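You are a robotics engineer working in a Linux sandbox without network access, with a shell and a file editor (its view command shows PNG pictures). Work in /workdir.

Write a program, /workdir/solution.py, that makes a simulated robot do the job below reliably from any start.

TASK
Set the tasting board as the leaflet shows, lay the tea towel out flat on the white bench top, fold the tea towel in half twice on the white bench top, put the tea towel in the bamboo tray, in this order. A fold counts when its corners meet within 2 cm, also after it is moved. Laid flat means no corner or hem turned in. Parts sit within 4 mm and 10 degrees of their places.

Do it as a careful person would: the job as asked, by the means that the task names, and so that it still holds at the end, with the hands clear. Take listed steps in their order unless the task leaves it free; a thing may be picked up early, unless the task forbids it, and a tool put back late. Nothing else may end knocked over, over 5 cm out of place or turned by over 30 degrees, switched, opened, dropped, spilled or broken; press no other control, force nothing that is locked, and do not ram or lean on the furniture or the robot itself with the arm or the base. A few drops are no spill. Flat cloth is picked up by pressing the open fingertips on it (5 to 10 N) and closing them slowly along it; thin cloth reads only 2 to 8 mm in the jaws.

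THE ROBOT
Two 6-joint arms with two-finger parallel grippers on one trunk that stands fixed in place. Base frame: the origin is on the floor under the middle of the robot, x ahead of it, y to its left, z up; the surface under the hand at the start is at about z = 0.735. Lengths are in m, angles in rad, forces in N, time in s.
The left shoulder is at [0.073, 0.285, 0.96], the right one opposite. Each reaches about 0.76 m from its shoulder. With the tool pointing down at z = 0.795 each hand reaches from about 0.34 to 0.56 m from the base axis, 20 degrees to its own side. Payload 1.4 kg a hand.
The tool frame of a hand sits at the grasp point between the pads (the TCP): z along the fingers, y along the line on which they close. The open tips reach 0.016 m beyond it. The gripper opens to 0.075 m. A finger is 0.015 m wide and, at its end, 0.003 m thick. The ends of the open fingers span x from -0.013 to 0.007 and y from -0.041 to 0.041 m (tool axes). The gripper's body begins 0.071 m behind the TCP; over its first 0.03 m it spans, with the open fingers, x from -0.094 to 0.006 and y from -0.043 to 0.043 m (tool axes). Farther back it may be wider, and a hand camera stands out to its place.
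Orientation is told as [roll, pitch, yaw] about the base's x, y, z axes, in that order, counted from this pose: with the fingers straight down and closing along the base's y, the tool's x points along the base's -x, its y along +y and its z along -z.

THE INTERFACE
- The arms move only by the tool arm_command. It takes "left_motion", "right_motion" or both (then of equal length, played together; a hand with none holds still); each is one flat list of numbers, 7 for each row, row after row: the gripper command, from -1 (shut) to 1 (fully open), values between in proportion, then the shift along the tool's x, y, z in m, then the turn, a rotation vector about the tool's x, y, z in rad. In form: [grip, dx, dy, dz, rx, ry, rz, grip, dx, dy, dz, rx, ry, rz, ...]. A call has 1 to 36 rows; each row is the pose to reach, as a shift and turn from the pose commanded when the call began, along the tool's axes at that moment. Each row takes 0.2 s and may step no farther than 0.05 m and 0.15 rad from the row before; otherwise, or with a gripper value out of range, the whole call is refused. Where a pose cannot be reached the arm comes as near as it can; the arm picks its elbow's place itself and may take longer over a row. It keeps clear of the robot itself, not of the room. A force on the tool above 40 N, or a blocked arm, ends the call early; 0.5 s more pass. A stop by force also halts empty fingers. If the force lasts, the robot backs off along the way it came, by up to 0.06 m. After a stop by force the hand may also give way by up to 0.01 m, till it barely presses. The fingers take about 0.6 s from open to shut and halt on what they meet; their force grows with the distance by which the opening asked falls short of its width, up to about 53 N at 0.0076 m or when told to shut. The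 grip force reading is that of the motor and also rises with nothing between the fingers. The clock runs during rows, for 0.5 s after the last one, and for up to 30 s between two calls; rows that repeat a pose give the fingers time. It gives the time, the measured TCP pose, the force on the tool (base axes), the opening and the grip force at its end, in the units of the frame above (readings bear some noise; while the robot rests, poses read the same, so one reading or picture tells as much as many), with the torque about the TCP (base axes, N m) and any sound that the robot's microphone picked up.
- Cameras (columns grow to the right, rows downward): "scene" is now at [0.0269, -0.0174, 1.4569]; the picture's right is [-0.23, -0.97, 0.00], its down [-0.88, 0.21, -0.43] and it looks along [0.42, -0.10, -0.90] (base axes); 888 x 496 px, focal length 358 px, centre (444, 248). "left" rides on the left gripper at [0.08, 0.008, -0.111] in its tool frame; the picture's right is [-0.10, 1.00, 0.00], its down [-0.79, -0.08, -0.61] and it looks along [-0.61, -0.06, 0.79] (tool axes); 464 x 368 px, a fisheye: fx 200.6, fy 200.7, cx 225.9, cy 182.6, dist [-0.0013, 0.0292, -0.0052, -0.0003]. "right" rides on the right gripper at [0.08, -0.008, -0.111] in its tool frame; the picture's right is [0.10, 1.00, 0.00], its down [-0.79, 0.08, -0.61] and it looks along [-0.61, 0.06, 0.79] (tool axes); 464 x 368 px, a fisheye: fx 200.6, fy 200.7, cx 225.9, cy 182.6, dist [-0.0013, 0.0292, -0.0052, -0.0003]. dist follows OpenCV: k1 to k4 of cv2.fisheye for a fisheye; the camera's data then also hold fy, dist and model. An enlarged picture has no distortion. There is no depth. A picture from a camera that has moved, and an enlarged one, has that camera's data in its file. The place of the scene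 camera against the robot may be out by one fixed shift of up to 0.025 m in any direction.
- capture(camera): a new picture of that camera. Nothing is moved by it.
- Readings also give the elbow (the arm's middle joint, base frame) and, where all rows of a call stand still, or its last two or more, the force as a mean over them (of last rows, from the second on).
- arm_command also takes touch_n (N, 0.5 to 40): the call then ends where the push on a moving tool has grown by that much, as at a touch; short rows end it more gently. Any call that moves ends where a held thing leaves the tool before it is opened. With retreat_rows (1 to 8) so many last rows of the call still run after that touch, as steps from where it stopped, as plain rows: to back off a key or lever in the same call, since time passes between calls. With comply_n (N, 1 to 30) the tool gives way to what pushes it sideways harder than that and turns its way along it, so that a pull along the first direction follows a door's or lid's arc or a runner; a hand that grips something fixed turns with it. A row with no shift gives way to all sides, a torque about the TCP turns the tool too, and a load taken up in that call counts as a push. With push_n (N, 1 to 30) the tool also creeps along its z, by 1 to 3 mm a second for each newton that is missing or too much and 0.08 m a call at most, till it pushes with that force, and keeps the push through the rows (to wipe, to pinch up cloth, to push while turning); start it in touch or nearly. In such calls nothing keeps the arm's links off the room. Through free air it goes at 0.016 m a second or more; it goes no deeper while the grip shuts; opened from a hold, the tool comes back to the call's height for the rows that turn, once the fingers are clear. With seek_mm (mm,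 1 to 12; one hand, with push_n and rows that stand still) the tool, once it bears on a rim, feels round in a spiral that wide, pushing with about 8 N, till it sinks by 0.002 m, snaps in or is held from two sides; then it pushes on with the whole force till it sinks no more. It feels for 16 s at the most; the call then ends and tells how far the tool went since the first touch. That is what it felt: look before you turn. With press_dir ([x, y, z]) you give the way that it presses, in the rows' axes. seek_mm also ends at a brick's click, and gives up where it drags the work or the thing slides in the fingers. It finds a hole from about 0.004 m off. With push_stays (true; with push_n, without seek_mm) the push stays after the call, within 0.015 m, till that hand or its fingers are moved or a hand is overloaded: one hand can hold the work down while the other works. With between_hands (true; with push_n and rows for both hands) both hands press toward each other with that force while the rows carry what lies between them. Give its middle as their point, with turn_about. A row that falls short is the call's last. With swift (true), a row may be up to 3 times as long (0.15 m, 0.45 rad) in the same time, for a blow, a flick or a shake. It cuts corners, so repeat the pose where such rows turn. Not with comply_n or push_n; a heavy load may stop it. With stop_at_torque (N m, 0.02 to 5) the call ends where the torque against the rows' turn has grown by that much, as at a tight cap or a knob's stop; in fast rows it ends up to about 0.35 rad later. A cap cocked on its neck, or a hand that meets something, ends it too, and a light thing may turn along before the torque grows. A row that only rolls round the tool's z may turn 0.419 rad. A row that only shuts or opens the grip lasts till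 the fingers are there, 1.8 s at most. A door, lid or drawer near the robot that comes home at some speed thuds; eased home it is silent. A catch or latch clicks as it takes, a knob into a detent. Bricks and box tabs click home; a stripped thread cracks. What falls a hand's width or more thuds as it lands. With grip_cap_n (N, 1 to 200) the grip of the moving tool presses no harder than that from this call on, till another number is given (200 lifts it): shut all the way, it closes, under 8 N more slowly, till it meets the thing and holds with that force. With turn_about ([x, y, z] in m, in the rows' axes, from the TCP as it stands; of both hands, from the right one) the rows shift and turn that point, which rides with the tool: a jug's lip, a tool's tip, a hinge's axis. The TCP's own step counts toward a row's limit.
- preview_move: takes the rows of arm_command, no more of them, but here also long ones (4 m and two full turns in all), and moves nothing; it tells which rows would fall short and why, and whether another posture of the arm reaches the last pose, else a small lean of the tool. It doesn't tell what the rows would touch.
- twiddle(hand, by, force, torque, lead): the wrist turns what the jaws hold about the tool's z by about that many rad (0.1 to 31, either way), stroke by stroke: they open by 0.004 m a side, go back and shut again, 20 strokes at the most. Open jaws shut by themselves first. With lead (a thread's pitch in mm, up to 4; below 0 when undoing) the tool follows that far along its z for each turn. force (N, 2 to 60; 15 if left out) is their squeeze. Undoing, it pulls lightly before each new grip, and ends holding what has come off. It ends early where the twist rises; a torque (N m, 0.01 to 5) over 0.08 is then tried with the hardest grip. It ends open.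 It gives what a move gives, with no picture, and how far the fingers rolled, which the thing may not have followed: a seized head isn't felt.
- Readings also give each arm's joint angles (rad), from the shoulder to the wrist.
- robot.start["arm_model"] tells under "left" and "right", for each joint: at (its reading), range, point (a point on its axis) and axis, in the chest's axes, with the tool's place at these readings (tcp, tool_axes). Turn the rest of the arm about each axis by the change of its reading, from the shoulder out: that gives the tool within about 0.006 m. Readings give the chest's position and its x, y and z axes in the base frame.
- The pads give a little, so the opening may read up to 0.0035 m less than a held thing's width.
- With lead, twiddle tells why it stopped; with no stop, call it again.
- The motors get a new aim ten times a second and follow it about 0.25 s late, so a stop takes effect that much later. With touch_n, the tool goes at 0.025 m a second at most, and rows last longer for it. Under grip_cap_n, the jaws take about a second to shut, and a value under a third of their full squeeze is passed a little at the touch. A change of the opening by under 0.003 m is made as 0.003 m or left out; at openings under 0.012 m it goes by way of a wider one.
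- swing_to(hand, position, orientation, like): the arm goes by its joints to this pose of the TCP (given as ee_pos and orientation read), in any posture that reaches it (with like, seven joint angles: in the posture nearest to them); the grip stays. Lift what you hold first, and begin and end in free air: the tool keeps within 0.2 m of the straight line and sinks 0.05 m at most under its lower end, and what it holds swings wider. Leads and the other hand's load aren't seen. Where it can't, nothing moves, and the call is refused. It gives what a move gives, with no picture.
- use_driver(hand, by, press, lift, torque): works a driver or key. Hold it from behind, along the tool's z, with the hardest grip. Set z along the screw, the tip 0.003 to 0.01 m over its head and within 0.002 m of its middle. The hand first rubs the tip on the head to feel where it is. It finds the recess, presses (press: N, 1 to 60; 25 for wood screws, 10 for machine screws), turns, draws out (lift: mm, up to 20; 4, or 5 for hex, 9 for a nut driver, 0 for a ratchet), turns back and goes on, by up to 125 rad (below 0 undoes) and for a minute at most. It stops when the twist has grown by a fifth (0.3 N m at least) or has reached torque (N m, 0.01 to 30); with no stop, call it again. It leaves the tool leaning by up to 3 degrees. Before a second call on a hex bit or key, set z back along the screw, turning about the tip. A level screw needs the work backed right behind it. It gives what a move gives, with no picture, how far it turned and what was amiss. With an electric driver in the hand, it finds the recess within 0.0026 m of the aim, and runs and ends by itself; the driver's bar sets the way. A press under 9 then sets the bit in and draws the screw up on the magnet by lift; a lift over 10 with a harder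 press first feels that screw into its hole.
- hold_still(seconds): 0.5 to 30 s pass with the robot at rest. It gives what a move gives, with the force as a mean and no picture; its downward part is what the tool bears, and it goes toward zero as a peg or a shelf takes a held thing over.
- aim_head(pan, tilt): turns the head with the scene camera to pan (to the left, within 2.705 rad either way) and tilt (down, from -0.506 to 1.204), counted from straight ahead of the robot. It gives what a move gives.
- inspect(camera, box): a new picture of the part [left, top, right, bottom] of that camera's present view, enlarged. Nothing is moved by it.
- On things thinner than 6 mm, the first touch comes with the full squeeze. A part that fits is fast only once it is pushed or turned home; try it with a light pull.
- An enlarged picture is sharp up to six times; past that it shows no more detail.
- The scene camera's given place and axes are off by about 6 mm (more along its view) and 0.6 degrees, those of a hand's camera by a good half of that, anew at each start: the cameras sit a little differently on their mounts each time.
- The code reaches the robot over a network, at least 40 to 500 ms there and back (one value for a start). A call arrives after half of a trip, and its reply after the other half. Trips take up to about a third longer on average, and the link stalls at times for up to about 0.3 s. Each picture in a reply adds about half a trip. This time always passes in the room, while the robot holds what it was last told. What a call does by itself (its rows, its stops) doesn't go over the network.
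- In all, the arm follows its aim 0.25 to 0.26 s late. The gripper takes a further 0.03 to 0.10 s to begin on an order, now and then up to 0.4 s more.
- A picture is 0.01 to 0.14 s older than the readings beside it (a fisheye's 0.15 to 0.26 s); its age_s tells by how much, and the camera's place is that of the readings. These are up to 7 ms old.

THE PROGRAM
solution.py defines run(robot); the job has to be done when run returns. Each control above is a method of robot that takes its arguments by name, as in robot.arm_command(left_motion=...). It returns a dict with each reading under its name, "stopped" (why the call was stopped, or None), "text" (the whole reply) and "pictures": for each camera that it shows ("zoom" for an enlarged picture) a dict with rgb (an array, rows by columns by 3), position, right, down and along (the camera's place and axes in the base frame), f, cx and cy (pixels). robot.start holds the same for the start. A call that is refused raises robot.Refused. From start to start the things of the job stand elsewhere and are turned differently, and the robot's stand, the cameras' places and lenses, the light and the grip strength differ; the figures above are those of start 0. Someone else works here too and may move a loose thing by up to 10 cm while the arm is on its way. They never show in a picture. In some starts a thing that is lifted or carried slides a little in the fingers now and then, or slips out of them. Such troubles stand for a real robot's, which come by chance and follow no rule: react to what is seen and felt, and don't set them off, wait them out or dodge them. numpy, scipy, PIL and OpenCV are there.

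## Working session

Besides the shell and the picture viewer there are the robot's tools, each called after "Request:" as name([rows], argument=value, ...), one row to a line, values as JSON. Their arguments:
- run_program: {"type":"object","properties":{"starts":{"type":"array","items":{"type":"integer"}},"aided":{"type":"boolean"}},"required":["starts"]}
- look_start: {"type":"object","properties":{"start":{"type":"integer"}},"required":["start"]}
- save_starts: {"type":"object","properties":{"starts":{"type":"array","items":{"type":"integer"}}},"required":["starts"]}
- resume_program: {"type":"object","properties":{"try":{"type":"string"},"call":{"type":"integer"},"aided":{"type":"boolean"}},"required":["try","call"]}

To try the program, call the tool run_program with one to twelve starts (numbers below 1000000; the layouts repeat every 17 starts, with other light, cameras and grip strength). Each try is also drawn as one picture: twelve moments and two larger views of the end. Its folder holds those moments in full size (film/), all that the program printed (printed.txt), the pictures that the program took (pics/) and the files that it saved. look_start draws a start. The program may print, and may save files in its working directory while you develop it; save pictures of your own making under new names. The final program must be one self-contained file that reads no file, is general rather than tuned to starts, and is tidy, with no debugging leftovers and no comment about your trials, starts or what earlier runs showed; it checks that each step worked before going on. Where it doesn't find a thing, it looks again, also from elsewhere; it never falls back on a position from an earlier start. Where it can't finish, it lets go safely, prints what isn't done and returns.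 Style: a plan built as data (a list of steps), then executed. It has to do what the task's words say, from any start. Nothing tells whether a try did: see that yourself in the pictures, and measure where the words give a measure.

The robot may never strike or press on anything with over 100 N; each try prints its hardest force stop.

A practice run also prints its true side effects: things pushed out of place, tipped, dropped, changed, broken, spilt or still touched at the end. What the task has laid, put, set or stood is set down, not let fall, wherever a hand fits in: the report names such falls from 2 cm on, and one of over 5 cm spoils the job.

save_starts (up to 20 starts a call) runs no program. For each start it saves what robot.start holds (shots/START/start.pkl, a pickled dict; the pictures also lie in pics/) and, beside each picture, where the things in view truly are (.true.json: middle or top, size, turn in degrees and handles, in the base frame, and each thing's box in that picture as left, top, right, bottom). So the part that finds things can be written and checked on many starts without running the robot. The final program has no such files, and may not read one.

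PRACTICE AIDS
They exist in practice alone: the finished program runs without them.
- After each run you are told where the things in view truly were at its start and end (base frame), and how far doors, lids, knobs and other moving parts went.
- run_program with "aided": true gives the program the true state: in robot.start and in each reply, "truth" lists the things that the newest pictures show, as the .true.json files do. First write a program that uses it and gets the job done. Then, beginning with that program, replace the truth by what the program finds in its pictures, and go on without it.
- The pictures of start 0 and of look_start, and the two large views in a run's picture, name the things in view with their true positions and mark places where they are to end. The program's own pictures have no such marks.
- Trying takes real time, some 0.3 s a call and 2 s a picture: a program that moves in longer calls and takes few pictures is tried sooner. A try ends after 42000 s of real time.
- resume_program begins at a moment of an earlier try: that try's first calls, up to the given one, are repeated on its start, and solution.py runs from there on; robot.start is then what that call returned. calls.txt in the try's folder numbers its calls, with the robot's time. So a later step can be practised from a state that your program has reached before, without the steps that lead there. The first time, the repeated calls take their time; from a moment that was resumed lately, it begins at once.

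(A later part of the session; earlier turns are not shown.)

```bash
cd /workdir; cat src/j_towel.py
```

```text
# ---------------------------------------------------------------- laying the towel out flat

INSET = 0.011  # how far inside the towel's edge the fingertips stand
CORNER_OPENINGS, HEM_OPENING = (0.041, 0.048), 0.043
CORNER_DIP, HEM_DIP = 0.015, 0.025  # how much the hand tilts so that the finger which gathers the cloth bears on it
STRIP = 0.024  # how far from the hem the outer fingers stand when the towel is taken by it
SWEEP = 0.07  # the pace at which a hanging hem meets the bench, so that it bends away behind even if it is curled
SKIM = 0.05  # how much the hand tilts so that the finger which irons a corner passes just over the towel
SPLAY = 0.028  # how far the fingers go inward as they come down on a raised hem
DRAW_ON = 0.015  # how far the towel is drawn on as it is let go
LEAST_APART = 0.16  # how far the hands keep apart while the towel hangs from them
FAR_SIDE, NEAR_SIDE = 1, 3


def look_at_towel(job, layers=1):
    view = job.survey()
    points = cloth_points(view, job.bench)
    close = job.rig.zoom("scene", view, np.concatenate([points + 0.03 * way for way in (*np.eye(3), *-np.eye(3))]))
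    dbg("TRUE", "look")
    return Cloth(close, points, BENCH_Z + 0.001 * layers)


def border_of(corners):
    return np.concatenate([np.linspace(a, b, 6, endpoint=False) for a, b in zip(corners, np.roll(corners, -1, 0))])


def choose_place(job):
    """The pose for the flat towel that has the most room round it and its corners in easy reach."""
    room, half = Room(job.blocks()), TOWEL_SIDE / 2
    rim = border_of(SQUARE * half)
    run_up = np.linspace([half + 0.07, -half], [half + 0.07, half], 6)

    def cost(place):
        border, corners = place(lifted(rim, 0.0)), place(lifted(SQUARE * half, 0.0))
        reach = norm((corners - [shoulder(hand) for hand in ("right", "right", "left", "left")])[:, :2])
        shortfalls = [0.08 - room.distance(border).min(), 0.04 - room.distance(place(lifted(run_up, 0.0))).min(),
                      0.06 + beyond_edge(job.bench, BENCH_HALF, corners).max(), 0.3 - corners[:, 0].min(),
                      reach.max() - 0.52, 0.1 * abs(place.yaw)]
        return np.maximum(shortfalls, 0) ** 2 @ [1.5, 0.5, 2, 1, 1, 1]

    return min((upright([x, y, BENCH_Z], yaw) for x in np.arange(0.36, 0.52, 0.01) for y in np.arange(-0.2, 0.4, 0.015)
                for yaw in np.arange(-4, 5) * 0.1), key=cost)


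def corner_nips(cloth, opening, point, along_edge, along_side):
    """The nips with the outer finger in a corner, from the directions of the edge to be held and of the other one."""
    outer, nips, side = cloth.inset(point, INSET), [], np.sign(cross(along_edge, along_side))
    for angle in np.arange(-1, 8) * np.pi / 12 + 0.05:
        inward = heading(bearing(along_edge) + side * angle)
        if cloth.depth_at(outer + np.outer([0.5, 1], opening * inward)).min() > 0.6 * INSET:
            nips.append(Nip(outer + opening / 2 * inward, -inward, opening, 0.9 * abs(angle - np.pi / 4), opening / 2, CORNER_DIP))
    return nips


def on_creases(job, cloth, *corners):
    """On how many of the towel's likely creases these corners lie together."""
    return sum(min((corner.point - cloth.middle) @ way for corner in corners) > 0.02
               for way, area in job.creases if cloth.area < area)


def pair_worth(job, cloth, a, b):
    """How likely two corners, b next along the outline from a, are the ends of one hem."""
    apart = norm(a.point - b.point)
    length = min(apart / TOWEL_SIDE, 1.0) if apart < 1.12 * TOWEL_SIDE else 0.3
    trust = (a.trust + 0.1) * (b.trust + 0.1) * 0.1 ** on_creases(job, cloth, a, b)
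    return trust * length / (1 + min(cloth.bow(a, b) / 0.04, 1.5))


def choose_corners(job, cloth, opening, doubt):
    """Pinches at the two corners that promise to open the towel most; None if no two are in reach.

    Doubt mixes the choice up."""
    corners = [corner._replace(trust=corner.trust * math.exp(doubt * job.chance.normal())) for corner in cloth.corners()]
    pairs = sorted(itertools.permutations(corners, 2), key=lambda pair: -pair_worth(job, cloth, *pair))
    best = (0.0, None)
    for a, b in pairs[:14]:
        worth = pair_worth(job, cloth, a, b)
        if worth < best[0]:
            break
        nips = [corner_nips(cloth, opening, a.point, a.ahead, a.back), corner_nips(cloth, opening, b.point, b.back, b.ahead)]
        for hands, edge in ((("left", "right"), a.point - b.point), (("right", "left"), b.point - a.point)):
            turn = abs(wrap(bearing(edge) - np.pi / 2))
            pinches = plan_pinches(job, dict(zip(hands, nips))) if turn < 1.75 else None
            merit = worth * np.clip(ease_of(pinches) + 0.5 - 0.25 * turn, 0.05, 1.0)
            if pinches and merit > best[0] and can_pinch(job, pinches):
                best = (merit, pinches, a.trust, b.trust)
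    dbg("pair", best[0], *best[2:], *[(h, p.nip.spot.round(3).tolist(), round(tool_yaw(p.tool), 2), round(p.ease, 2)) for h, p in (best[1] or {}).items()])
    return best[1]


def shake_out(job, cloth, layers):
    """Lifts the towel with one hand, by a loose corner if it can, and trails it down across its place."""
    place, room, opening = job.place, Room(job.blocks(tray_open=True)), max(CORNER_OPENINGS)
    nips = [nip._replace(cost=nip.cost + 0.5 * (1 - corner.trust) + 0.6 * on_creases(job, cloth, corner))
            for corner in cloth.corners() for nip in corner_nips(cloth, opening, corner.point, corner.ahead, corner.back)]
    nips += [Nip(cloth.core(0.04), heading(angle), opening, 1.5, opening / 2, CORNER_DIP) for angle in np.arange(4) * np.pi / 4]
    pinches = easiest_pinch(job, nips, tray_open=True)
    if not pinches:
        raise Trouble("no hand reaches the towel")
    pinch(job, cloth, pinches, 7.0, 0.005, layers)
    job.creases, job.mended = [], {}
    (hand, (_, nip, tool)), = pinches.items()
    way, out = job.outer[hand] * place.R[:2, 1], facing_out(hand, nip.spot)
    turn, top = wrap(tool_yaw(tool) - out) + wrap(out - place.yaw), place.p[:2] - 0.14 * way
    steps = [(nip.spot + share * (top - nip.spot), rise, (1 - share) * turn)
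             for share, rise in ((0.0, 0.1), (0.15, 0.25), (0.55, 0.36), (1.0, 0.38))]
    steps += [(top + by * way, rise, 0.0) for by, rise in ((0.14, 0.19), (0.24, 0.05), (0.27, 0.02))]
    haul(job, {hand: [holding_at(job, room, hand, at(point, BENCH_Z + rise), tool_axes(place.yaw + angle, 0.1))[1]
                      for point, rise, angle in steps]})
    dbg("TRUE", "laid")
    smooth_out(job, [hand], opening, DRAW_ON * way)


def held_edge(points):
    """The middle between the hands' points, and the way from the right one to the left one."""
    return (points["left"] + points["right"]) / 2, (points["left"] - points["right"])[:2]


def side_by_side(job, middles, edge, axes):
    """Ways for the hands that hold the ends of an edge; they turn toward parallel where they would come too close."""
    room, ways = Room(job.blocks(tray_open=True)), {hand: [] for hand in SIDES}
    toe = {hand: wrap(bearing(R[:, 1]) - bearing(edge)) for hand, R in axes.items()}
    for middle in middles:
        trials = ({hand: holding_at(job, room, hand, middle + side / 2 * at(edge, 0), rot(-UP * share * toe[hand]) @ axes[hand])[1]
                   for hand, side in SIDES.items()} for share in (0.0, 0.25, 0.5, 0.75, 1.0))
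        tried = []
        for poses in trials:
            tried.append((job.rig.gap(poses, HOLDING_BALLS), poses))
            if tried[-1][0] > 0.008:
                break
        for hand, pose in max(tried, key=lambda trial: trial[0])[1].items():
            ways[hand].append(pose)
    return ways


def lift_by_edge(job, pinches, high, turn):
    """Lifts the held edge till its middle is at a point, turning it on the way; gives the hands' axes there."""
    middle, edge = held_edge({hand: tips_of(job.rig.pose(hand)) for hand in SIDES})
    ways = {hand: [] for hand in SIDES}
    for share, rise in ((0.05, 0.25), (0.25, 0.6), (0.6, 0.9), (1.0, 1.0)):
        spin, point = rot(UP * turn * share), middle + (high - middle) * [share, share, rise]
        apart = max(norm(edge), min(norm(edge) + 0.12 * rise, LEAST_APART))
        step = side_by_side(job, [point], spin @ at(apart * unit(edge), 0), {hand: spin @ pinches[hand].tool.R for hand in SIDES})
        ways = {hand: way + step[hand] for hand, way in ways.items()}
    haul(job, ways)
    return {hand: way[-1].R for hand, way in ways.items()}


def hang_up(job, cloth, pinches):
    """Lifts the towel by two corners and stretches it between them over its place.

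    Gives the turn that this took, and how far the hands are apart."""
    rig, place = job.rig, job.place
    pinch(job, cloth, pinches, 7.0, 0.005)
    job.creases, job.mended = [], {}
    _, edge = held_edge({hand: tips_of(rig.pose(hand)) for hand in SIDES})
    turn, high = wrap(bearing(place.R[:, 1]) - bearing(edge)), at(place.p, BENCH_Z + 1.08 * TOWEL_SIDE)
    axes, apart = lift_by_edge(job, pinches, high, turn), max(norm(edge), LEAST_APART)
    for wanted in np.arange(apart + 0.012, 1.4 * TOWEL_SIDE, 0.02):
        haul(job, side_by_side(job, [high], wanted * place.R[:, 1], axes), pace=0.01)
        apart = norm(tips_of(rig.pose("left")) - tips_of(rig.pose("right")))
        if wanted - apart > 0.012:
            break
    dbg("TRUE", "hung", apart)
    return turn, max(apart - 0.003, LEAST_APART)


def trail_down(job, pinches, turn, apart, goal, way, length):
    """Lays the hanging towel down, going this way, till the fingertips are at a goal with so much of it behind them."""
    room, end = Room(job.blocks()), goal[2] - BENCH_Z
    axes = {hand: rot(UP * turn) @ tool_axes(tool_yaw(pinches[hand].tool), 0.1) for hand in SIDES}
    for run_up in length + np.arange(0.065, 0.01, -0.01):
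        steps = ((run_up, length + 0.035), (run_up - 0.1, length - 0.035), (0.45 * length + 0.01, 0.45 * length + 0.01),
                 (0.04, end + 0.015), (0.0, end))
        ways = side_by_side(job, [at(goal - back * way, BENCH_Z + rise) for back, rise in steps], apart * job.place.R[:, 1], axes)
        if min(room.gap(poses[0], HOLDING_BALLS) for poses in ways.values()) > 0.012:
            break
    haul(job, {hand: poses[:1] for hand, poses in ways.items()}, pace=0.02)
    job.rig.grip(SIDES, 0.0, rows=5)
    dbg("TRUE", "ready", [job.rig.pose(h).R[:, 2].round(2).tolist() for h in SIDES])
    haul(job, {hand: poses[1:] for hand, poses in ways.items()}, pace=[SWEEP, 0.045, 0.035, 0.02], turn=0.25)
    dbg("TRUE", "laid")


def lay_out(job, cloth, pinches, inset):
    """Lifts the towel by two corners, so far inside them, and lays it down again with the same face up."""
    middle, edge = held_edge({hand: each.nip.spot for hand, each in pinches.items()})
    way, opening = job.place.R[:, 0] * np.sign(cross(edge, cloth.middle - middle)), pinches["left"].nip.opening
    turn, apart = hang_up(job, cloth, pinches)
    outward = np.mean([rot(UP * turn) @ at(each.nip.way, 0) for each in pinches.values()], 0)
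    length = TOWEL_SIDE - inset - opening * np.clip(outward @ way, 0, 1)
    goal = job.place.p + (length - TOWEL_SIDE / 2 - DRAW_ON) * way + (inset + 0.004 + BACK) * UP
    trail_down(job, pinches, turn, apart, goal, way, length)
    smooth_out(job, SIDES, opening, DRAW_ON * way[:2])
    job.creases = [(way[:2], 1.15 * cloth.area)]


def hem_pinches(job, cloth, square):
    """Pinches at both ends of the near hem that close across it, and how far the outer fingers are from it."""
    middles, hem = middles_of(square), unit(square[3] - square[0])
    out = unit(middles[NEAR_SIDE] - middles[FAR_SIDE])
    for inset in (STRIP, STRIP + 0.014):
        spot = cloth.edge_toward(square.mean(0), out) - (inset + HEM_OPENING / 2) * out
        reach = {hand: min(norm(cloth.edge_toward(finger, side * hem) - finger)
                           for finger in spot + np.outer([-0.5, 0.5], HEM_OPENING * out)) for hand, side in SIDES.items()}
        nips = {hand: [Nip(spot + (reach[hand] - by) * side * hem, out, HEM_OPENING, 15 * (by - INSET), HEM_OPENING / 2, HEM_DIP)
                       for by in (INSET, INSET + 0.015)] for hand, side in SIDES.items()}
        pinches = checked_pinches(job, nips) if min(reach.values()) > 0.11 else None
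        if pinches:
            return pinches, inset
    return None, None


def turn_over(job, cloth, pinches, inset):
    """Lifts the towel by its near hem and lays it down the other way up, so that what was tucked under lies on top."""
    way, length = job.place.R[:, 0], TOWEL_SIDE - inset - HEM_OPENING
    near = job.place(lifted(SQUARE[[0, 3]] * TOWEL_SIDE / 2, 0.0))
    closer = np.clip(min(-0.01 - beyond_edge(job.bench, BENCH_HALF, near).max(), near[:, 0].min() - 0.255), 0, 0.06)
    goal = job.place.p + (length - TOWEL_SIDE / 2 - closer) * way + 0.009 * UP
    trail_down(job, pinches, *hang_up(job, cloth, pinches), goal, way, length)
    release(job, {hand: 0.02 * way for hand in SIDES}, 0.02)
    job.turned_over = True


def iron(job, cloth, gap):
    """Pins the towel with one finger, strokes outward over a curled-up corner with the other and presses it flat."""
    rig, wide, narrow = job.rig, 0.072, 0.012
    size = max(gap.size, 0.012)
    end = gap.point - max(0.005, 2 * size - 0.052) * gap.way
    pinches = easiest_pinch(job, [Nip(end - wide / 2 * way, way, wide, abs(angle), (wide - narrow) / 2, -SKIM)
                                  for angle in (-0.4, -0.2, 0.0, 0.2, 0.4) for way in [heading(bearing(gap.way) + angle)]])
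    for hand, (ease, nip, tool) in (pinches or {}).items():
        start = nip._replace(spot=nip.spot - nip.slide * nip.way, opening=narrow)
        press_on(job, cloth, {hand: Pinch(ease, start, when_shut(nip, tool))}, 6.0, 0.004)
        sweep(rig, {hand: nip.slide * nip.way}, wide, 12)
        dbg("TRUE", "stroked")
        now = rig.pose(hand)
        push_on(rig, {hand: [tips_at(tips_of(now), rot(at((SKIM + 0.03) * across(nip.way), 0)) @ now.R)]}, turn=0.03, press=7.0)
        dbg("TRUE", "ironed")
        for opening, outer_moves in ((0.042, False), (0.022, True), (0.046, True)):  # arches it, against its curl
            sweep(rig, {hand: (opening - rig.opening[hand]) / 2 * nip.way * (1 if outer_moves else -1)}, opening, 8)
            dbg("TRUE", "crimp")
        lift_off(job, [hand])


def pull_hem(job, cloth, gap):
    """Pins the towel with one hand; the other comes down on a raised hem with an inward stroke that splays it, and pulls."""
    rig, out = job.rig, at(gap.way, 0)
    crest = job.scene.on_level(job.scene.project(at(gap.point - gap.size * gap.way, BENCH_Z)), BENCH_Z + 0.012)[:2]
    half = ((gap.point - crest) @ gap.way + SPLAY - 0.012) / 2
    pull = [Nip(crest + (half - SPLAY) * gap.way, across(gap.way), FULL_OPENING)]
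    pin = [Nip(gap.point - 0.26 * gap.way, heading(bearing(across(gap.way)) + angle), FULL_OPENING, 0.3 * abs(angle))
           for angle in (-0.8, -0.4, 0.0, 0.4, 0.8)]
    puller = max(SIDES, key=lambda hand: ease_of(plan_pinches(job, {hand: pull, OTHER[hand]: pin}, spare=half)))
    pinches = checked_pinches(job, {puller: pull, OTHER[puller]: pin}, spare=half)
    if not pinches:
        return
    down = {hand: each.tool.shifted(-half * out * (hand == puller)) for hand, each in pinches.items()}
    come_over(job, cloth, pinches)
    for hand in SIDES:
        above = down[hand].shifted(0.021 * UP + SPLAY * out * (hand == puller))
        push_on(rig, {hand: [above]}, pace=0.012)
        sight_close(job, hand, cloth, pinches[hand].nip.spot, 0.002)
        rig.settle(hand, above)
    dbg("TRUE", "above", puller, (rig.pose(puller).p - down[puller].p) * 1e3)
    push_on(rig, {hand: [pose] for hand, pose in down.items()}, pace=0.004, then_press=7.0)
    dbg("TRUE", "splayed", (rig.pose(puller).p - down[puller].p) * 1e3)
    push_on(rig, {puller: [rig.pose(puller).shifted(free_stroke(job, puller, 2 * half * gap.way, FULL_OPENING))]},
            pace=0.005, press=7.0)
    dbg("TRUE", "pulled", (rig.pose(puller).p - down[puller].p) * 1e3, 2e3 * half, [rig.state[h + "_contact_force"] for h in SIDES])
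    lift_off(job, SIDES)


def flaws_among(gaps, leeway):
    """The gaps, by number, that tell of a corner or a hem that is turned in."""
    return {number: gap for number, gap in enumerate(gaps)
            if gap.size > (0.014 if number < 4 else 0.01) + leeway or gap.cut > 0.009 + leeway}


def raised_corners(job, cloth, square, gaps, leeway):
    """The gaps, by number, at the corners that the hands' cameras show to curl up."""
    pinches = checked_pinches(job, crease_nips(FIRST_FOLD, middles_of(square)[[0, 2]]))
    if not pinches:
        return {}
    come_over(job, cloth, pinches)
    right, left = job.hand_view("right"), job.hand_view("left")
    heights = [cloth.tip_height(corner, view) for corner, view in zip(square, (right, right, left, left))]
    dbg("HEIGHTS", np.array(heights) * 1e3, square.round(3).tolist())
    return {number: gaps[number]._replace(cut=height) for number, height in enumerate(heights) if height > 0.008 + leeway}


def mend(job, cloth, flaws):
    """Pulls out a hem or irons a corner, unless that was tried without gain; False if there is nothing to try."""
    for number, gap in sorted(flaws.items(), key=lambda flaw: (flaw[0] < 4, -flaw[1].size)):
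        size = gap.cut if number < 4 else gap.size
        if 0.008 < size < job.mended.get(number, 0.045) - 0.004:
            job.mended[number] = size
            dbg("MEND", number, size)
            (iron if number < 4 else pull_hem)(job, cloth, gap)
            return True
    return False


def lay_anew(job, cloth, square):
    """Lifts the towel and lays it down again: by a hem if its square is known, else by two corners, else by one."""
    on_tray = job.tray and np.mean(beyond_edge(job.tray, TRAY_HALF, lifted(cloth.line, BENCH_Z)) < 0) > 0.4
    setbacks = 6 if on_tray or len(job.creases) > 1 else job.setbacks % 7
    job.lays, job.setbacks = job.lays + 1, job.setbacks + 1
    pinches, inset = hem_pinches(job, cloth, square) if square is not None and setbacks < 3 else (None, None)
    if pinches:
        dbg("LAY", "lay_out" if job.turned_over else "turn_over", inset)
        (lay_out if job.turned_over else turn_over)(job, cloth, pinches, inset)
    elif setbacks < 6 and (pinches := choose_corners(job, cloth, CORNER_OPENINGS[job.lays % 2], 0.1 * min(job.lays - 1, 4))):
        dbg("LAY", "lay_out", INSET)
        lay_out(job, cloth, pinches, INSET)
    else:
        dbg("LAY", "shake", on_tray)
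        shake_out(job, cloth, 8 if on_tray else 2)
    job.setbacks = 0


def spread(job):
    """Lays the towel out flat: by two corners till it is open, then by a hem, over and back, till nothing is turned in."""
    for hand in SIDES:
        tune(job, hand)
    job.creases, job.folds = [(way, 0.75 * TOWEL_SIDE ** 2) for way in job.folds] or job.creases, []
    while job.has_time():
        cloth, job.place, turned = look_at_towel(job), choose_place(job), job.turned_over
        if cloth.area < (0.65 if turned else 0.8) * TOWEL_SIDE ** 2:
            lay_anew(job, cloth, None)
            continue
        square, leeway = cloth.square(job.place.yaw, FAR_SIDE if turned else None), min(0.0001 * job.lays, 0.002)
        gaps = cloth.gaps(square)
        dbg("GAPS", turned, *[f"{g.size * 1e3:.0f}/{g.cut * 1e3:.0f}" for g in gaps[:4]], *["|" + ",".join(f"{g.size * 1e3:.0f}" for g in gaps[k:k + 3]) for k in (4, 7, 10, 13)], cloth.area / TOWEL_SIDE ** 2)
        flaws, worst = flaws_among(gaps, leeway) or raised_corners(job, cloth, square, gaps, leeway), max(gap.size for gap in gaps)
        if not flaws:
            job.creases, job.lays = [], 0
            return
        if turned:
            flaws = {number: gap for number, gap in flaws.items() if number in (0, 3)}
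        if not ((worst < 0.05 or turned) and mend(job, cloth, flaws)):
            lay_anew(job, cloth, square if worst < (0.11 if turned else 0.06) else None)
    raise Undone("the towel doesn't come out flat")


def put_cloth_down(job, hands):
    """Lowers whatever these hands still hold of the towel onto the bench, and lets it go."""
    rig = job.rig
    holding = [hand for hand in hands if rig.width(hand) > 0.35 * LAYER and rig.pose(hand).p[2] > BENCH_Z + 0.05]
    if len(holding) == 1:
        empty = OTHER[holding[0]]
        rig.grip([empty], 0.036)
        job.park([empty])
    if holding:
        tips = {hand: tips_of(rig.pose(hand)) for hand in holding}
        middle = sum(tips.values()) / len(tips)
        over = at(job.place.p + 0.05 * job.place.R[:, 0], max(middle[2], BENCH_Z + 0.1))
        down = at(job.place.p - 0.07 * job.place.R[:, 0], BENCH_Z + 0.02)
        points = {hand: [p + at(tip - middle, 0) for p in (over, (over + down) / 2, down)] for hand, tip in tips.items()}
        push_on(rig, along(job, points, {hand: tool_axes(tool_yaw(rig.pose(hand)), 0.1) for hand in holding}))
    holding = holding or hands
    if all(hand in job.outer and rig.pose(hand).p[2] < BENCH_Z + 0.06 for hand in holding):
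        smooth_out(job, holding, HEM_OPENING, np.zeros(2))
    else:
        release(job, {hand: np.zeros(2) for hand in holding}, 0.036)
```

```bash
cd /workdir; cat src/k_folds.py src/z_plan.py
```

```text
# ---------------------------------------------------------------- folding the towel and putting it away

TILT = 0.8  # how far the fingers point back as they lay a crease down
HANG_CLEAR = 0.035  # how far the hems hang over the bench

# How a fold is made: the layers that it starts from; for both ends of its crease, the pinch's opening and its good bite;
# how far inside the outline the pinches are, the opening at which the fingers stop pressing, their force, and how high
# the fingertips end.
Fold = namedtuple("Fold", "layers openings bites inset gathered force end")
FIRST_FOLD = Fold(1, (0.043, 0.043), ((0.35, 3.6), (0.35, 3.6)), 0.009, 0.0, 7.0, 0.005)
SECOND_FOLD = Fold(2, (0.039, 0.067), ((0.35, 3.6), (1.9, 3.6)), 0.018, 0.012, 10.0, 0.007)

# Where the held towel is to be: the place of the fingertips' middle, its turn since it was taken, and the fingers' tilt.
Stage = namedtuple("Stage", "point turn tilt")


def middle_of(pinches):
    return np.mean([each.nip.spot for each in pinches.values()], 0)


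def held_poses(job, room, pinches, stage):
    """By hand, the strain and the pose at a stage."""
    spin, middle, widest = rot(UP * stage.turn), middle_of(pinches), max(each.nip.opening for each in pinches.values())
    points = {hand: stage.point + spin @ at(each.nip.spot - middle, 0) + (widest - each.nip.opening) / 2 * rot(1.7 * stage.tilt) @ UP
              for hand, each in pinches.items()}
    return {hand: holding_at(job, room, hand, points[hand], rot(stage.tilt) @ spin @ each.tool.R) for hand, each in pinches.items()}


def move_held(job, pinches, stages, pace=0.02, turn=0.11):
    room = Room(job.blocks(tray_open=True))
    poses = [held_poses(job, room, pinches, stage) for stage in stages]
    haul(job, {hand: [each[hand][1] for each in poses] for hand in pinches}, pace=pace, turn=turn)


def laying_stages(fold, goal, way, turn):
    """The stages that trail the doubled towel down, going this way, till the fingertips are at the goal."""
    length, tilt = (TOWEL_SIDE - max(fold.openings)) / 2, TILT * np.cross(UP, way)
    steps = ((0.2, length + HANG_CLEAR, 0.0), (0.1, length + HANG_CLEAR - 0.07, 0.3), (0.062, 0.05, 0.75),
             (0.03, fold.end + 0.012, 1.0), (0.015, fold.end + 0.002, 1.0), (0.0, fold.end, 1.0))
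    return [Stage(at(goal - back * way[:2], BENCH_Z + rise), turn, share * tilt) for back, rise, share in steps]


def choose_lay(job, fold, pinches, width, way, turn, goals):
    """The stages for the goal, among these with their costs, that has most room for the towel and suits the arms best."""
    solid, room, best = Room(job.blocks()), Room(job.blocks(tray_open=True)), (np.inf, None)

    def crowding(goal):
        corners = np.array([goal + ahead * way[:2] + side * width / 2 * across(way)
                            for ahead, side in ((0.025, -1), (0.025, 1), (-0.2, 1), (-0.2, -1))])
        border = lifted(border_of(corners), BENCH_Z)
        return 30 * (max(0.035 - solid.distance(border).min(), 0) + max(0.03 + beyond_edge(job.bench, BENCH_HALF, border).max(), 0))

    for cost, goal in sorted(((cost + crowding(goal), goal) for cost, goal in goals), key=lambda option: option[0]):
        if cost >= best[0]:
            break
        stages = laying_stages(fold, goal, way, turn)
        checks = ((stages[0], 0.3), (stages[-1], 1.0), (stages[-1]._replace(point=stages[-1].point + 0.04 * way), 0.5))
        for stage, weight in checks:
            strains, poses = zip(*held_poses(job, room, pinches, stage).values())
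            cost += weight * sum(strains) + 40 * max(0.015 - job.rig.gap(dict(zip(pinches, poses)), HOLDING_BALLS), 0)
        best = min(best, (cost, stages), key=lambda option: option[0])
    dbg("lay plan", best[0], best[1][-1].point, way, turn)
    return best[1]


def fold_by_crease(job, cloth, fold, pinches, stages, way):
    """Lifts the towel by the line of its crease, so that the halves hang together, and trails them down."""
    first, level = stages[0], np.zeros(3)
    start, top = at(middle_of(pinches), BENCH_Z), at(middle_of(pinches), first.point[2])
    pinch(job, cloth, pinches, fold.force, 0.002, fold.layers)
    move_held(job, pinches, [Stage(start + share * (top - start), 0.0, level) for share in (0.3, 0.65, 1.0)])
    dbg("TRUE", "hung", [job.hand_view(hand) and 0 for hand in pinches])
    move_held(job, pinches, [Stage(top + share * (first.point - top), share * first.turn, level) for share in (0.33, 0.66, 1.0)])
    job.rig.call("hold_still", seconds=1.0)
    dbg("TRUE", "ready")
    move_held(job, pinches, stages[1:], [SWEEP, 0.035, 0.02, 0.012, 0.012], 0.25)
    dbg("TRUE", "laid", [job.rig.pose(h).R[:, 2].round(2).tolist() for h in pinches])
    slip_out(job, pinches, [0.045 * way + 0.006 * UP], 0.01 + 0.002 * fold.layers)
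    job.folds = [heading(bearing(earlier) + first.turn) for earlier in job.folds] + [way[:2]]


def crease_nips(fold, ends):
    """By hand, the nips on the line between two points of the outline."""
    line = unit(ends[1] - ends[0])
    hands = ("right", "left") if line[1] > 0 else ("left", "right")
    return {hand: [Nip(end + side * fold.inset * line, across(line), opening, gathered=fold.gathered, bite=bite)]
            for hand, end, side, opening, bite in zip(hands, ends, (1, -1), fold.openings, fold.bites)}


def fold_across(job, cloth, fold, ends):
    """Folds the towel along the line through two points, and lays it down with the crease toward the robot."""
    middle, line = ends.mean(0), unit(ends[1] - ends[0])
    ends = [cloth.edge_toward(middle, side * line) for side in (-1, 1)]
    pinches, way = checked_pinches(job, crease_nips(fold, ends)), -job.place.R[:, 0]
    if not pinches:
        return False
    dbg("crease pinches", *[(h, p.nip.spot.round(3).tolist(), p.tool.R[:, 2].round(2).tolist(), round(tool_yaw(p.tool), 2), round(p.ease, 2)) for h, p in pinches.items()])
    goals = [(3 * norm(np.subtract(offset, [-0.02, 0])), job.place([*offset, 0])[:2])
             for offset in itertools.product(np.arange(-0.06, 0.03, 0.015), np.arange(-0.04, 0.07, 0.02))]
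    turn = wrap(2 * (bearing(way) - bearing(across(line)))) / 2
    fold_by_crease(job, cloth, fold, pinches, choose_lay(job, fold, pinches, TOWEL_SIDE / fold.layers, way, turn, goals), way)
    return True


def fold_once(job):
    cloth = look_at_towel(job)
    square = cloth.square(job.place.yaw)
    if flaws_among(cloth.gaps(square), 0.006):
        raise Undone("the towel doesn't lie flat")
    ends = middles_of(square)[[0, 2]]
    if not fold_across(job, cloth, FIRST_FOLD, ends):
        slide_towel(job, cloth, 1, [(wrap(job.place.yaw + np.pi / 2 - bearing(ends[1] - ends[0])), job.place.p[:2])])
        raise Trouble("the towel had to be moved within reach")


def look_at_folded(job):
    """Checks that the towel lies as the folds should have left it.

    Gives the towel, its outline's corners, the number of the side that is the last crease, and the way out across that."""
    cloth = look_at_towel(job, 2 * len(job.folds))
    quad = cloth.quad()
    crease = np.argmax(-np.array([across(side) for side in unit(np.roll(quad, -1, 0) - quad)]) @ job.folds[-1])
    job.folds[-1] = -across(unit(quad[crease - 3] - quad[crease]))
    sides = np.roll(sides_of(quad), -crease)
    wanted = TOWEL_SIDE * np.array([1.0, 0.5, 1.0, 0.5] if len(job.folds) == 1 else [0.5] * 4)
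    dbg("FOLDED", len(job.folds), sides, sides_of(cloth.box()), cloth.misses(np.roll(quad, -crease, 0)), cloth.area / TOWEL_SIDE ** 2)
    if np.abs(sides - wanted).max() > 0.025 or (np.sort(sides_of(cloth.box())) - np.sort(wanted)).max() > 0.022:
        raise Undone("the corners of the folded towel don't meet")
    return cloth, quad, crease, job.folds[-1]


def press_crease(job):
    """Presses the fingertips on the first crease, which the fold leaves standing up."""
    cloth, quad, crease, out = look_at_folded(job)
    for share in (0.21, 0.79):
        spot = quad[crease] + share * (quad[crease - 3] - quad[crease]) - 0.005 * out
        pinches = easiest_pinch(job, [Nip(spot, across(out), FULL_OPENING)])
        if pinches:
            press_on(job, cloth, pinches, 9.0, 0.01, 2)
            job.rig.call("hold_still", seconds=1.0)
            lift_off(job, pinches)


def turn_lengthwise(job):
    """Slides the doubled towel to where both hands can take its middle, with an end toward the robot."""
    cloth, _, _, out = look_at_folded(job)

    def ease(spot):
        offset, angle = spot
        middle, line = job.place([*offset, 0])[:2], heading(job.place.yaw + np.pi / 2 + angle)
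        ends = middle + np.outer([-1, 1], TOWEL_SIDE / 4 * line)
        return ease_of(plan_pinches(job, crease_nips(SECOND_FOLD, ends))) - 2 * norm(offset) - 0.3 * abs(angle)

    offset, angle = max(itertools.product(itertools.product((-0.025, 0.0, 0.025), (-0.03, 0.0, 0.03)), (-0.3, 0.0, 0.3)), key=ease)
    turns = wrap(job.place.yaw + angle + np.array([-0.5, 0.5]) * np.pi - bearing(out))
    dbg("lengthwise", offset, angle)
    slide_towel(job, cloth, 2, [(turn, job.place([*offset, 0])[:2]) for turn in turns if abs(turn) < 2.2])


def fold_again(job):
    cloth, quad, crease, out = look_at_folded(job)
    ends = middles_of(quad)[[crease, crease - 2]]
    if abs(out @ job.place.R[:2, 0]) > 0.55 or not fold_across(job, cloth, SECOND_FOLD, ends):
        turn_lengthwise(job)
        raise Trouble("the towel had to be moved within reach")


def into_tray(job):
    """The way along one of the tray's sides that leads from the towel's place into it."""
    ways = heading(job.tray.yaw + np.arange(4) * np.pi / 2)
    return ways[np.argmax(ways @ (job.tray.p - job.place.p)[:2])]


def turn_to_tray(job):
    """Slides the folded towel in front of the tray, with its last crease toward it."""
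    cloth, _, _, out = look_at_folded(job)
    way = into_tray(job)
    slide_towel(job, cloth, 4, [(wrap(bearing(way) - bearing(out)), job.tray.p[:2] - (TRAY_HALF[0] + 0.12 + TOWEL_SIDE / 4) * way)])


def scoop(job, cloth, pinches, out):
    """Slides the lower finger of a tilted hand in under the folded towel's crease, and shuts the other one on it."""
    rig, opening = job.rig, 0.03
    (hand, each), = pinches.items()
    start = Stage(at(each.nip.spot + 0.045 * out[:2], BENCH_Z + 0.001), 0.0, TILT * np.cross(UP, out))
    shut = held_poses(job, Room(job.blocks(tray_open=True)), pinches, start)[hand][1]
    wide = shut.shifted(upper_side(shut) * opening / 2)
    job.come_to({hand: wide.shifted(0.04 * UP)}, opening)
    for height in (0.02, 0.008):
        sight_cloth(job, hand, cloth, each.nip.spot, [0.007, 0.007, 0.003])
        rig.settle(hand, wide.shifted(height * UP))
    rig.settle(hand, wide.shifted(-0.004 * UP), sink=True, press=4.0)
    dbg("TRUE", "down", (rig.pose(hand).p - wide.p) * 1e3, rig.state[hand + "_contact_force"])
    rig.offset[hand] = rig.offset[hand] + (wide.p[2] - rig.pose(hand).p[2]) * UP
    for forward in (0.0, 0.02, 0.045):
        push_on(rig, {hand: [wide.shifted(0.004 * UP - forward * out)]}, pace=0.006)
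        dbg("TRUE", "round", (rig.pose(hand).p - wide.p) * 1e3, rig.state[hand + "_contact_force"])
    dbg("view", job.hand_view(hand) and 0)
    now = rig.pose(hand)
    push_on(rig, {hand: [now.shifted(-upper_side(now) * opening / 2)]}, opening=0.0, pace=0.003)
    rig.grip([hand], 0.0, rows=2, grip_cap_n=200)
    dbg("TRUE", "shut")
    if rig.width(hand) < 0.35 * LAYER:
        raise Trouble("the fingers didn't get round the folded towel")


def put_in_tray(job):
    """Takes the folded towel by its last crease and draws it low over the rim into the tray."""
    cloth, quad, crease, out = look_at_folded(job)
    way, out, edge = at(into_tray(job), 0), at(out, 0), middles_of(quad)[crease]
    pinches = plan_pinches(job, {"left": [Nip(edge - 0.028 * out[:2], out[:2], 0.03)]}) if way @ out > 0.8 else None
    if not pinches:
        turn_to_tray(job)
        raise Trouble("the towel had to be moved within reach")
    scoop(job, cloth, pinches, out)
    now, turn, tilt = tips_of(job.rig.pose("left")), wrap(bearing(way) - bearing(out)), TILT * np.cross(UP, way)
    aside = (now[:2] - cloth.box().mean(0)) @ across(out)
    goal = at(job.tray.p[:2] + (TOWEL_SIDE / 4 - 0.005) * way[:2] + aside * across(way), TRAY_FLOOR_Z + 0.007)
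    rim = at(goal - 0.185 * way, BENCH_Z + 0.048)
    move_held(job, pinches, [Stage(now + (rim - now) * [0.4, 0.4, 0.7], turn / 2, rot(-UP * turn / 2) @ tilt),
                             Stage(rim, turn, tilt), Stage(rim + 0.11 * way, turn, tilt),
                             Stage(goal - 0.02 * way + 0.018 * UP, turn, 0.8 * tilt), Stage(goal, turn, 0.6 * tilt)], 0.012)
    dbg("TRUE", "laid")
    slip_out(job, pinches, [0.012 * way + 0.012 * UP, 0.025 * way + 0.04 * UP], 0.014)


def check_tray(job):
    cloth, _, _, out = look_at_folded(job)
    dbg("TRAY", job.tray.inverse()(lifted(cloth.box(), 0))[:, :2].round(3).tolist())
    if beyond_edge(job.tray, TRAY_HALF, lifted(cloth.line, BENCH_Z)).max() > -0.005:
        slide_towel(job, cloth, 8, [(wrap(4 * (job.tray.yaw - bearing(out))) / 4, job.tray.p[:2])])
        raise Trouble("the towel had to be moved off the tray's rim")
# ---------------------------------------------------------------- the plan

def get_ready(job):
    with contextlib.suppress(Trouble, AttributeError):
        job.rig.call("aim_head", pan=0.0, tilt=1.05)
    job.survey()


def finish(job):
    job.park()


def let_go_safely(job):
    """Sets down what the hands hold and lifts them clear."""
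    rig = job.rig
    shut = [hand for hand in SIDES if hand not in job.held and rig.opening[hand] < 0.001]
    if job.place and shut:
        put_cloth_down(job, shut)
    for hand in SIDES:
        if hand in job.held and rig.width(hand) > job.held[hand].kind.width - 0.008:
            kind, held = job.held[hand]
            now = rig.pose(hand) @ held
            spots = [p for p in free_spots(job, kind) if rig.slack(hand, tool_for(job, hand, Pose(p, now.R))) > 0.3]
            stand_on_bench(job, hand, upright(min(spots, key=lambda p: norm(p - now.p), default=at(now.p, BENCH_Z)), now.yaw))
        job.held.pop(hand, None)
        if rig.pose(hand).p[2] < 0.885:
            rig.grip([hand], min(max(rig.width(hand) + 0.01, rig.opening[hand]), FULL_OPENING))
            rig.move({hand: job.rising(hand)})


# A step is tried so many times. Where it finds the work before it undone, the plan goes back to the step named by redo.
Step = namedtuple("Step", "name action arguments tries redo", defaults=((), 3, None))
SPREAD = "lay the towel out flat"
SET_BOARD = [Step(f"put the {seat.name} in its place", place_part, (seat,), 8) for seat in SEATS]
PLAN = [
    Step("look the bench over", get_ready),
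    *SET_BOARD,
    Step(SPREAD, spread, tries=40),
    Step("fold the towel in half", fold_once, redo=SPREAD),
    Step("press the crease flat", press_crease, redo=SPREAD),
    Step("turn the towel lengthwise", turn_lengthwise, redo=SPREAD),
    Step("fold the towel in half again", fold_again, redo=SPREAD),
    Step("turn the towel to the tray", turn_to_tray, redo=SPREAD),
    Step("put the towel in the tray", put_in_tray, tries=4, redo=SPREAD),
    Step("check the towel in the tray", check_tray, redo=SPREAD),
    Step("check the board", check_board),
    *SET_BOARD,
    Step("take the hands clear", finish),
]
FRESH_STARTS = 6
MISHAPS = (Trouble, LookupError, ValueError, cv2.error)  # a picture that shows too little can leave nothing to reckon with


def carry_out(job, step):
    for _ in range(step.tries):
        try:
            step.action(job, *step.arguments)
            return True
        except MISHAPS as trouble:
            dbg("BUG" if not isinstance(trouble, Trouble) else "", "" if isinstance(trouble, Trouble) else _tb.format_exc())
            print(f"{step.name}: {trouble}")
            for _ in range(3):
                with contextlib.suppress(*MISHAPS):
                    let_go_safely(job)
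                    break
            if isinstance(trouble, Undone):
                break
    return False


def run(robot):
    job, names = Job(robot), [step.name for step in PLAN]
    number, fresh_starts = 0, FRESH_STARTS
    while number < len(PLAN):
        step = PLAN[number]
        dbg("STEP", step.name)
        if carry_out(job, step):
            number += 1
        elif step.redo and fresh_starts:
            number, fresh_starts = names.index(step.redo), fresh_starts - 1
        else:
            print("Not done:", "; ".join(names[number:]))
            return
    print("Done.")
```

```bash
cd /workdir; cat src/h_cloth.py; cat dev/x2.py; cat dev/variants.py | tail -20
```

```text
# ---------------------------------------------------------------- seeing the towel

TOWEL_SIDE = 0.292
SQUARE = np.array([[-1, -1], [1, -1], [1, 1], [-1, 1]])  # near right, far right, far left, near left

# Where the towel falls short of lying flat: the point that it should reach, the way out to there, how far that is,
# and at a corner how much of its tip is missing or stands up.
Gap = namedtuple("Gap", "point way size cut")
# A point of the towel's outline, the directions of its two legs, and how much it looks like a corner of the hem.
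Corner = namedtuple("Corner", "point back ahead trust index")


def cloth_points(view, bench):
    """The places on the bench that the towel covers in a picture by the scene camera."""
    chart = Chart(WORK_MIDDLE, 0.75, 0.004)
    mask = (chart.draw(view, is_cloth(view)) > 0.5) & (beyond_edge(bench, BENCH_HALF, chart.points) < 0.02)
    found = blobs(closed(opened(mask, 1), 3), 0.003 / chart.cell ** 2)
    if not found:
        raise Trouble("the tea towel isn't in view")
    return chart.points[found[0]]


def fit_line(points):
    """The middle of points, the direction of their line from the first to the last, and their spread about it."""
    middle = points.mean(0)
    _, spread, axes = np.linalg.svd(points - middle, full_matrices=False)
    return middle, axes[0] * np.sign(axes[0] @ (points[-1] - points[0])), spread[1] / math.sqrt(len(points))


def cross(a, b):
    return a[..., 0] * b[..., 1] - a[..., 1] * b[..., 0]


class Cloth:
    """The towel in an enlarged picture, drawn from above. line: its outline, counterclockwise, 1 mm a step."""

    def __init__(self, view, points, z=BENCH_Z + 0.001):
        low, high = points.min(0), points.max(0)
        self.chart = chart = Chart((low + high) / 2, (high - low).max() / 2 + 0.04, 0.001, z)
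        teal = chart.draw(view, np.maximum(view.teal, 0))
        self.mask = ndimage.binary_fill_holes(blobs(teal > 0.4 * np.median(teal[opened(teal > 0.05, 2)]), 100)[0])
        self.eye = view.pose.p
        self.shade = np.log(chart.draw(view, view.light) + 0.02)
        self.depth = ndimage.distance_transform_edt(self.mask).astype(np.float32) * chart.cell
        self.area = self.mask.sum() * chart.cell ** 2
        self.middle = chart.points[self.mask].mean(0)[:2]
        line = ndimage.gaussian_filter1d(chart.place(outline(self.mask)), 1.2, axis=0, mode="wrap")
        if cv2.contourArea(line.astype(np.float32), True) < 0:
            line = line[::-1]
        run = np.concatenate([[0], np.cumsum(norm(np.roll(line, -1, 0) - line))])
        steps = np.arange(0, run[-1], 0.001)
        self.line = np.stack([np.interp(steps, run[:-1], column, period=run[-1]) for column in line.T], 1)

    def inset(self, point, depth):
        """The nearest place to a point that lies so far inside the outline."""
        places = self.chart.points[np.abs(self.depth - depth) < self.chart.cell][:, :2]
        return places[np.argmin(norm(places - point))]

    def core(self, depth):
        """The middle, or the nearest place to it that lies so far inside the outline."""
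        return self.middle if self.depth_at(self.middle) > depth else self.inset(self.middle, min(depth, 0.9 * self.depth.max()))

    def depth_at(self, points):
        return self.chart.read(self.depth, points)

    def edge_toward(self, point, way):
        """Where the outline is met, going this way from a point inside it."""
        points = point + np.outer(np.arange(0, TOWEL_SIDE, 0.0005), way)
        return points[np.argmax(self.depth_at(points) < 0.0005)]

    def stretch(self, first, last):
        """The outline's points from one index to another."""
        return self.line[np.arange(first, last, 1 if last > first else -1) % len(self.line)]

    def corners(self):
        """The points where the outline turns sharply outward."""
        back, ahead = (unit(np.roll(self.line, k, 0) - self.line) for k in (10, -10))
        angles = np.arctan2(cross(ahead, back), np.sum(ahead * back, 1)) % (2 * np.pi)
        sharpest = (angles == ndimage.minimum_filter1d(angles, 25, mode="wrap")) & (angles < 2.5)
        return [max((self.corner_at(index, *legs) for legs in itertools.permutations((30, 30, 12), 2)), key=lambda c: c.trust)
                for index in np.flatnonzero(sharpest)]

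    def corner_at(self, index, behind, before):
        """A hem's corner is square and sharp, has straight legs and lies flat, so that it is evenly lit."""
        a, back, bent_a = fit_line(self.stretch(index - 3, index - behind))
        b, ahead, bent_b = fit_line(self.stretch(index + 3, index + before))
        tip = self.line[index]
        angle = math.atan2(cross(ahead, back), ahead @ back)
        meeting = a + back * cross(b - a, ahead) / cross(back, ahead) if 0.3 < angle < 2.6 else tip + 0.01
        wedge = np.linspace(0.25e-3, 1e-3, 8)
        shade = self.chart.read(self.shade, tip + wedge[:, None, None] * behind * back + wedge[:, None] * before * ahead)
        flaws = np.array([(angle - np.pi / 2) / 0.2, (bent_a + bent_b) / 0.0014, norm(meeting - tip) / 0.003,
                          shade.std() / 0.06, float(behind != before)])
        return Corner(meeting if norm(meeting - tip) < 0.004 else tip, back, ahead, 1 / (1 + flaws @ flaws / 2), index)

    def bow(self, a, b):
        """How far the outline from one corner on to another strays from the straight line between them."""
        points = self.stretch(a.index, a.index + (b.index - a.index) % len(self.line))
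        return np.abs(cross(points - a.point, unit(b.point - a.point))).max()

    def edge_near(self, point, reach):
        """The outline round a point, with that point as its origin."""
        along = lifted(unit(np.roll(self.line, -3, 0) - np.roll(self.line, 3, 0)), 0.0)
        edge = Edge(lifted(self.line - point[:2], 0.0), along, np.cross(along, UP), "teal", 0.03)
        return part_of(edge, (norm(edge.points) < reach) & (np.arange(len(along)) % 3 == 0))

    def box(self):
        """The smallest rectangle round the outline: its corners, counterclockwise."""
        corners = cv2.boxPoints(cv2.minAreaRect(self.line.astype(np.float32))).astype(float)
        return corners if cv2.contourArea(corners.astype(np.float32), True) > 0 else corners[::-1]

    def quad(self):
        """The corners, counterclockwise, where the lines along the outline's four sides meet."""
        box, lines = self.box(), []
        for a, b in zip(box, np.roll(box, -1, 0)):
            share, inset = (self.line - a) @ (b - a) / norm(b - a) ** 2, cross(unit(b - a), self.line - a)
            points = self.line[(np.abs(share - 0.5) < 0.38) & (inset < 0.03)].astype(np.float32)
            fit = cv2.fitLine(points, cv2.DIST_L1, 0, 1e-5, 1e-4)[:, 0] if len(points) > 20 else [*unit(b - a), *a]
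            lines.append(np.reshape(fit, (2, 2)).astype(float))
        return np.array([p + u * cross(q - p, v) / cross(u, v) for (u, p), (v, q) in zip(np.roll(lines, 1, 0), lines)])

    def square(self, yaw, turned_in=None):
        """The corners that the towel would have if it lay flat, in the order of SQUARE for a heading near yaw.

        turned_in is the number of a side whose hem is known to be turned in."""
        points, box = self.line[::5], self.box()
        yaw += wrap(4 * (bearing(box[1] - box[0]) - yaw)) / 4

        def corners(values):
            turn, shear = yaw + 5 * values[2], 3 * values[3]
            return values[:2] + TOWEL_SIDE / 2 * SQUARE @ [heading(turn + shear), heading(turn + np.pi / 2 - shear)]

        def cost(values):
            outside = -insets(corners(values), points)
            touch = np.exp(-(outside.max(0) / 0.004) ** 2) * (outside.argmax(0) != turned_in)
            return (np.clip(outside.max(0) / 0.004 - 0.5, 0, 3) ** 2 - touch).mean() + (values[3] / 0.05) ** 2

        starts = [np.append(box[np.argmax(box @ offset)] - offset, [0, 0]) for offset in corners(np.zeros(4))]
        fits = [minimize(cost, start, method="Nelder-Mead", options={
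            "initial_simplex": start + 0.005 * np.eye(5, 4), "xatol": 2e-4, "fatol": 1e-3}) for start in starts]
        return corners(min(fits, key=lambda fit: fit.fun).x)

    def gaps(self, square):
        """The gaps at the four corners of a square, then at three stretches of each of its sides."""
        gaps, sides = [], unit(np.roll(square, -1, 0) - square)
        for point, before, after in zip(square, np.roll(sides, 1, 0), sides):
            nearest, axes = self.line[np.argmin(norm(self.line - point))], np.array([before, -after])
            reached = (self.line[norm(self.line - nearest) < 0.03] @ axes.T).max(0)
            shade = self.shade[(norm(self.chart.points[..., :2] - nearest) < 0.022) & (self.depth > 0.002)]
            cut = max(self.misses([np.linalg.solve(axes, reached)])[0], min(0.055 * shade.std(), 0.013))
            gaps.append(Gap(point, unit(point - nearest + 0.012 * unit(before - after)), self.shortfalls([point])[0], cut))
        for middle, side in zip(middles_of(square), sides):
            for point in middle + np.outer([-0.075, 0.0, 0.075], side):
                size = np.median(self.shortfalls(point + np.outer(np.linspace(-0.04, 0.04, 9), side)))
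                gaps.append(Gap(point, -across(side), size, 0.0))
        return gaps

    def tip_height(self, corner, view):
        """How far a corner's tip stands off the bench, by where a picture from elsewhere shows it."""
        places, eyes = self.chart.points[..., :2], np.array([self.eye, view.pose.p])
        near = norm(places - corner) < 0.05
        seen = [places[mask & near] for mask in (self.mask, opened(self.chart.draw(view, is_cloth(view)) > 0.5, 1))]
        if min(map(len, seen)) < 300:
            return 0.0
        tips = np.array([each[np.argmax(each @ (corner - self.middle))] for each in seen])
        parallax = np.subtract(*(tips - eyes[:, :2]) / (eyes[:, 2:] - BENCH_Z))
        return np.subtract(*tips) @ parallax / max(parallax @ parallax, 0.3)

    def shortfalls(self, points):
        """How far points lie outside the outline."""
        return self.misses(points) * (self.depth_at(np.asarray(points)) < 0.0005)

    def misses(self, points):
        """How far points lie from the outline."""
        return norm(np.asarray(points)[:, None] - self.line).min(1)


def sides_of(polygon):
    return norm(np.roll(polygon, -1, 0) - polygon)


def middles_of(polygon):
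    return (polygon + np.roll(polygon, -1, 0)) / 2


def insets(polygon, points):
    """How far points lie inside each side of a counterclockwise polygon."""
    return cross(unit(np.roll(polygon, -1, 0) - polygon)[:, None], points - polygon[:, None])
import os
START=int(os.getcwd().rsplit('start',1)[1].split('_')[0]) if 'start' in os.getcwd() else 0
RUN=int(os.path.basename(os.getcwd())[:3]) if 'start' in os.getcwd() else 0
V=dict(last=True,folds=[],tea=True,stop=99,limit=10000,spare=1800,redo=8)
VARIANTS={}
exec(open('/workdir/dev/variants.py').read())
V.update(VARIANTS.get(START,{})); V.update(VARIANTS.get(('run',RUN),{}))
class TimeUp(Exception): pass
_look=look_at_towel
def look_at_towel(job,layers=1):
    c=_look(job,layers)
    if 'start' in os.getcwd() and _time.time()-_S['t0']>V['limit']: raise TimeUp
    return c
def mismatch():
    t=_towel()
    if not t: return None,np.zeros(6,int)
    C=np.array(t['own_corners']); return t,(np.sort(norm(C[:,None]-C)[np.triu_indices(4,1)])*1000).round().astype(int)
def report(job,name,ok):
    if ok and name in('fold_once','fold_again'): _look(job,2*len(job.folds))
    t,d=mismatch()
    if t:
        z=(np.array(t['own_corners'])[:,2]*1000-735).round().astype(int)
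        txt=f"{name[:7]} {'' if ok else 'FAILED'} {t.get('lies_open')} {z if name=='spread' else d[:2] if d[-1]>200 else d[-3:]} n{_S['n']} t{_time.time()-_S['t0']:.0f}"
        print(txt) if name in('spread','fold_once','fold_again','check_tray') else dbg('PRINT',txt)
    return d
def side_view(job,action):
    try:
        c=_look(job,4); out=-job.folds[-1 if action is turn_to_tray else 0]; edge=c.edge_toward(c.middle,out); room=Room(job.blocks()); opts=[]
        for h in SIDES:
            for lean in (0.8,0.62,0.5):
                T=tips_at(at(edge+(0.06 if action is turn_lengthwise else 0.01)*out,BENCH_Z+0.04),tool_axes(bearing(-out),lean))
                if job.rig.slack(h,T)>0.1 and room.gap(T,hand_balls(0.075))>0.015 and job.rig.can_go({h:job.way_to(h,T)+[T]}): opts.append((lean,h,T)); break
        if not opts: dbg('SIDE none'); return
        lean,h,T=max(opts,key=lambda o:o[0]); job.come_to({h:T},0.075); v=job.hand_view(h); dbg('SIDE',action.__name__,h,lean)
        B=c.box()
        for p in B[np.argsort(B@sum(job.folds))[:3-len(job.folds)]]: job.rig.zoom(h,v,at(p,BENCH_Z+0.005)+0.045*np.concatenate([np.eye(3),-np.eye(3)])*[1,1,.5])
    except Trouble as x: dbg('SIDE',x); let_go_safely(job)
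def main(robot):
    job=Job(robot); dbg('V',START,V); number=0; redo=V['redo']; names=[s.name for s in PLAN]
    while number<len(PLAN) and number<=V['stop']:
        step=PLAN[number]
        if step.action is place_part and not V['tea']: number+=1; continue
        dbg('STEP',step.name)
        try:
            ok=carry_out(job,step)
            d=report(job,step.action.__name__,ok) if 5<number<14 else None
        except TimeUp: print('time up in',step.name,job.lays); break
        except Exception: print('BUG',_tb.format_exc()[-300:]); dbg(_tb.format_exc()); ok=False
        if ok and step.action in(turn_lengthwise,fold_again,turn_to_tray): side_view(job,step.action)
        if step.action is check_board: dbg('BOARD',list(job.placed)); len(job.placed)<5 and print('board',list(job.placed)); ok=False
        if ok or step.action is place_part: number+=1
        elif number and redo and _time.time()-_S['t0']<V['limit']-V['spare']: redo-=1; number=6; job.lays=0
        else: break
VARIANTS={172:dict(stop=2)}
```

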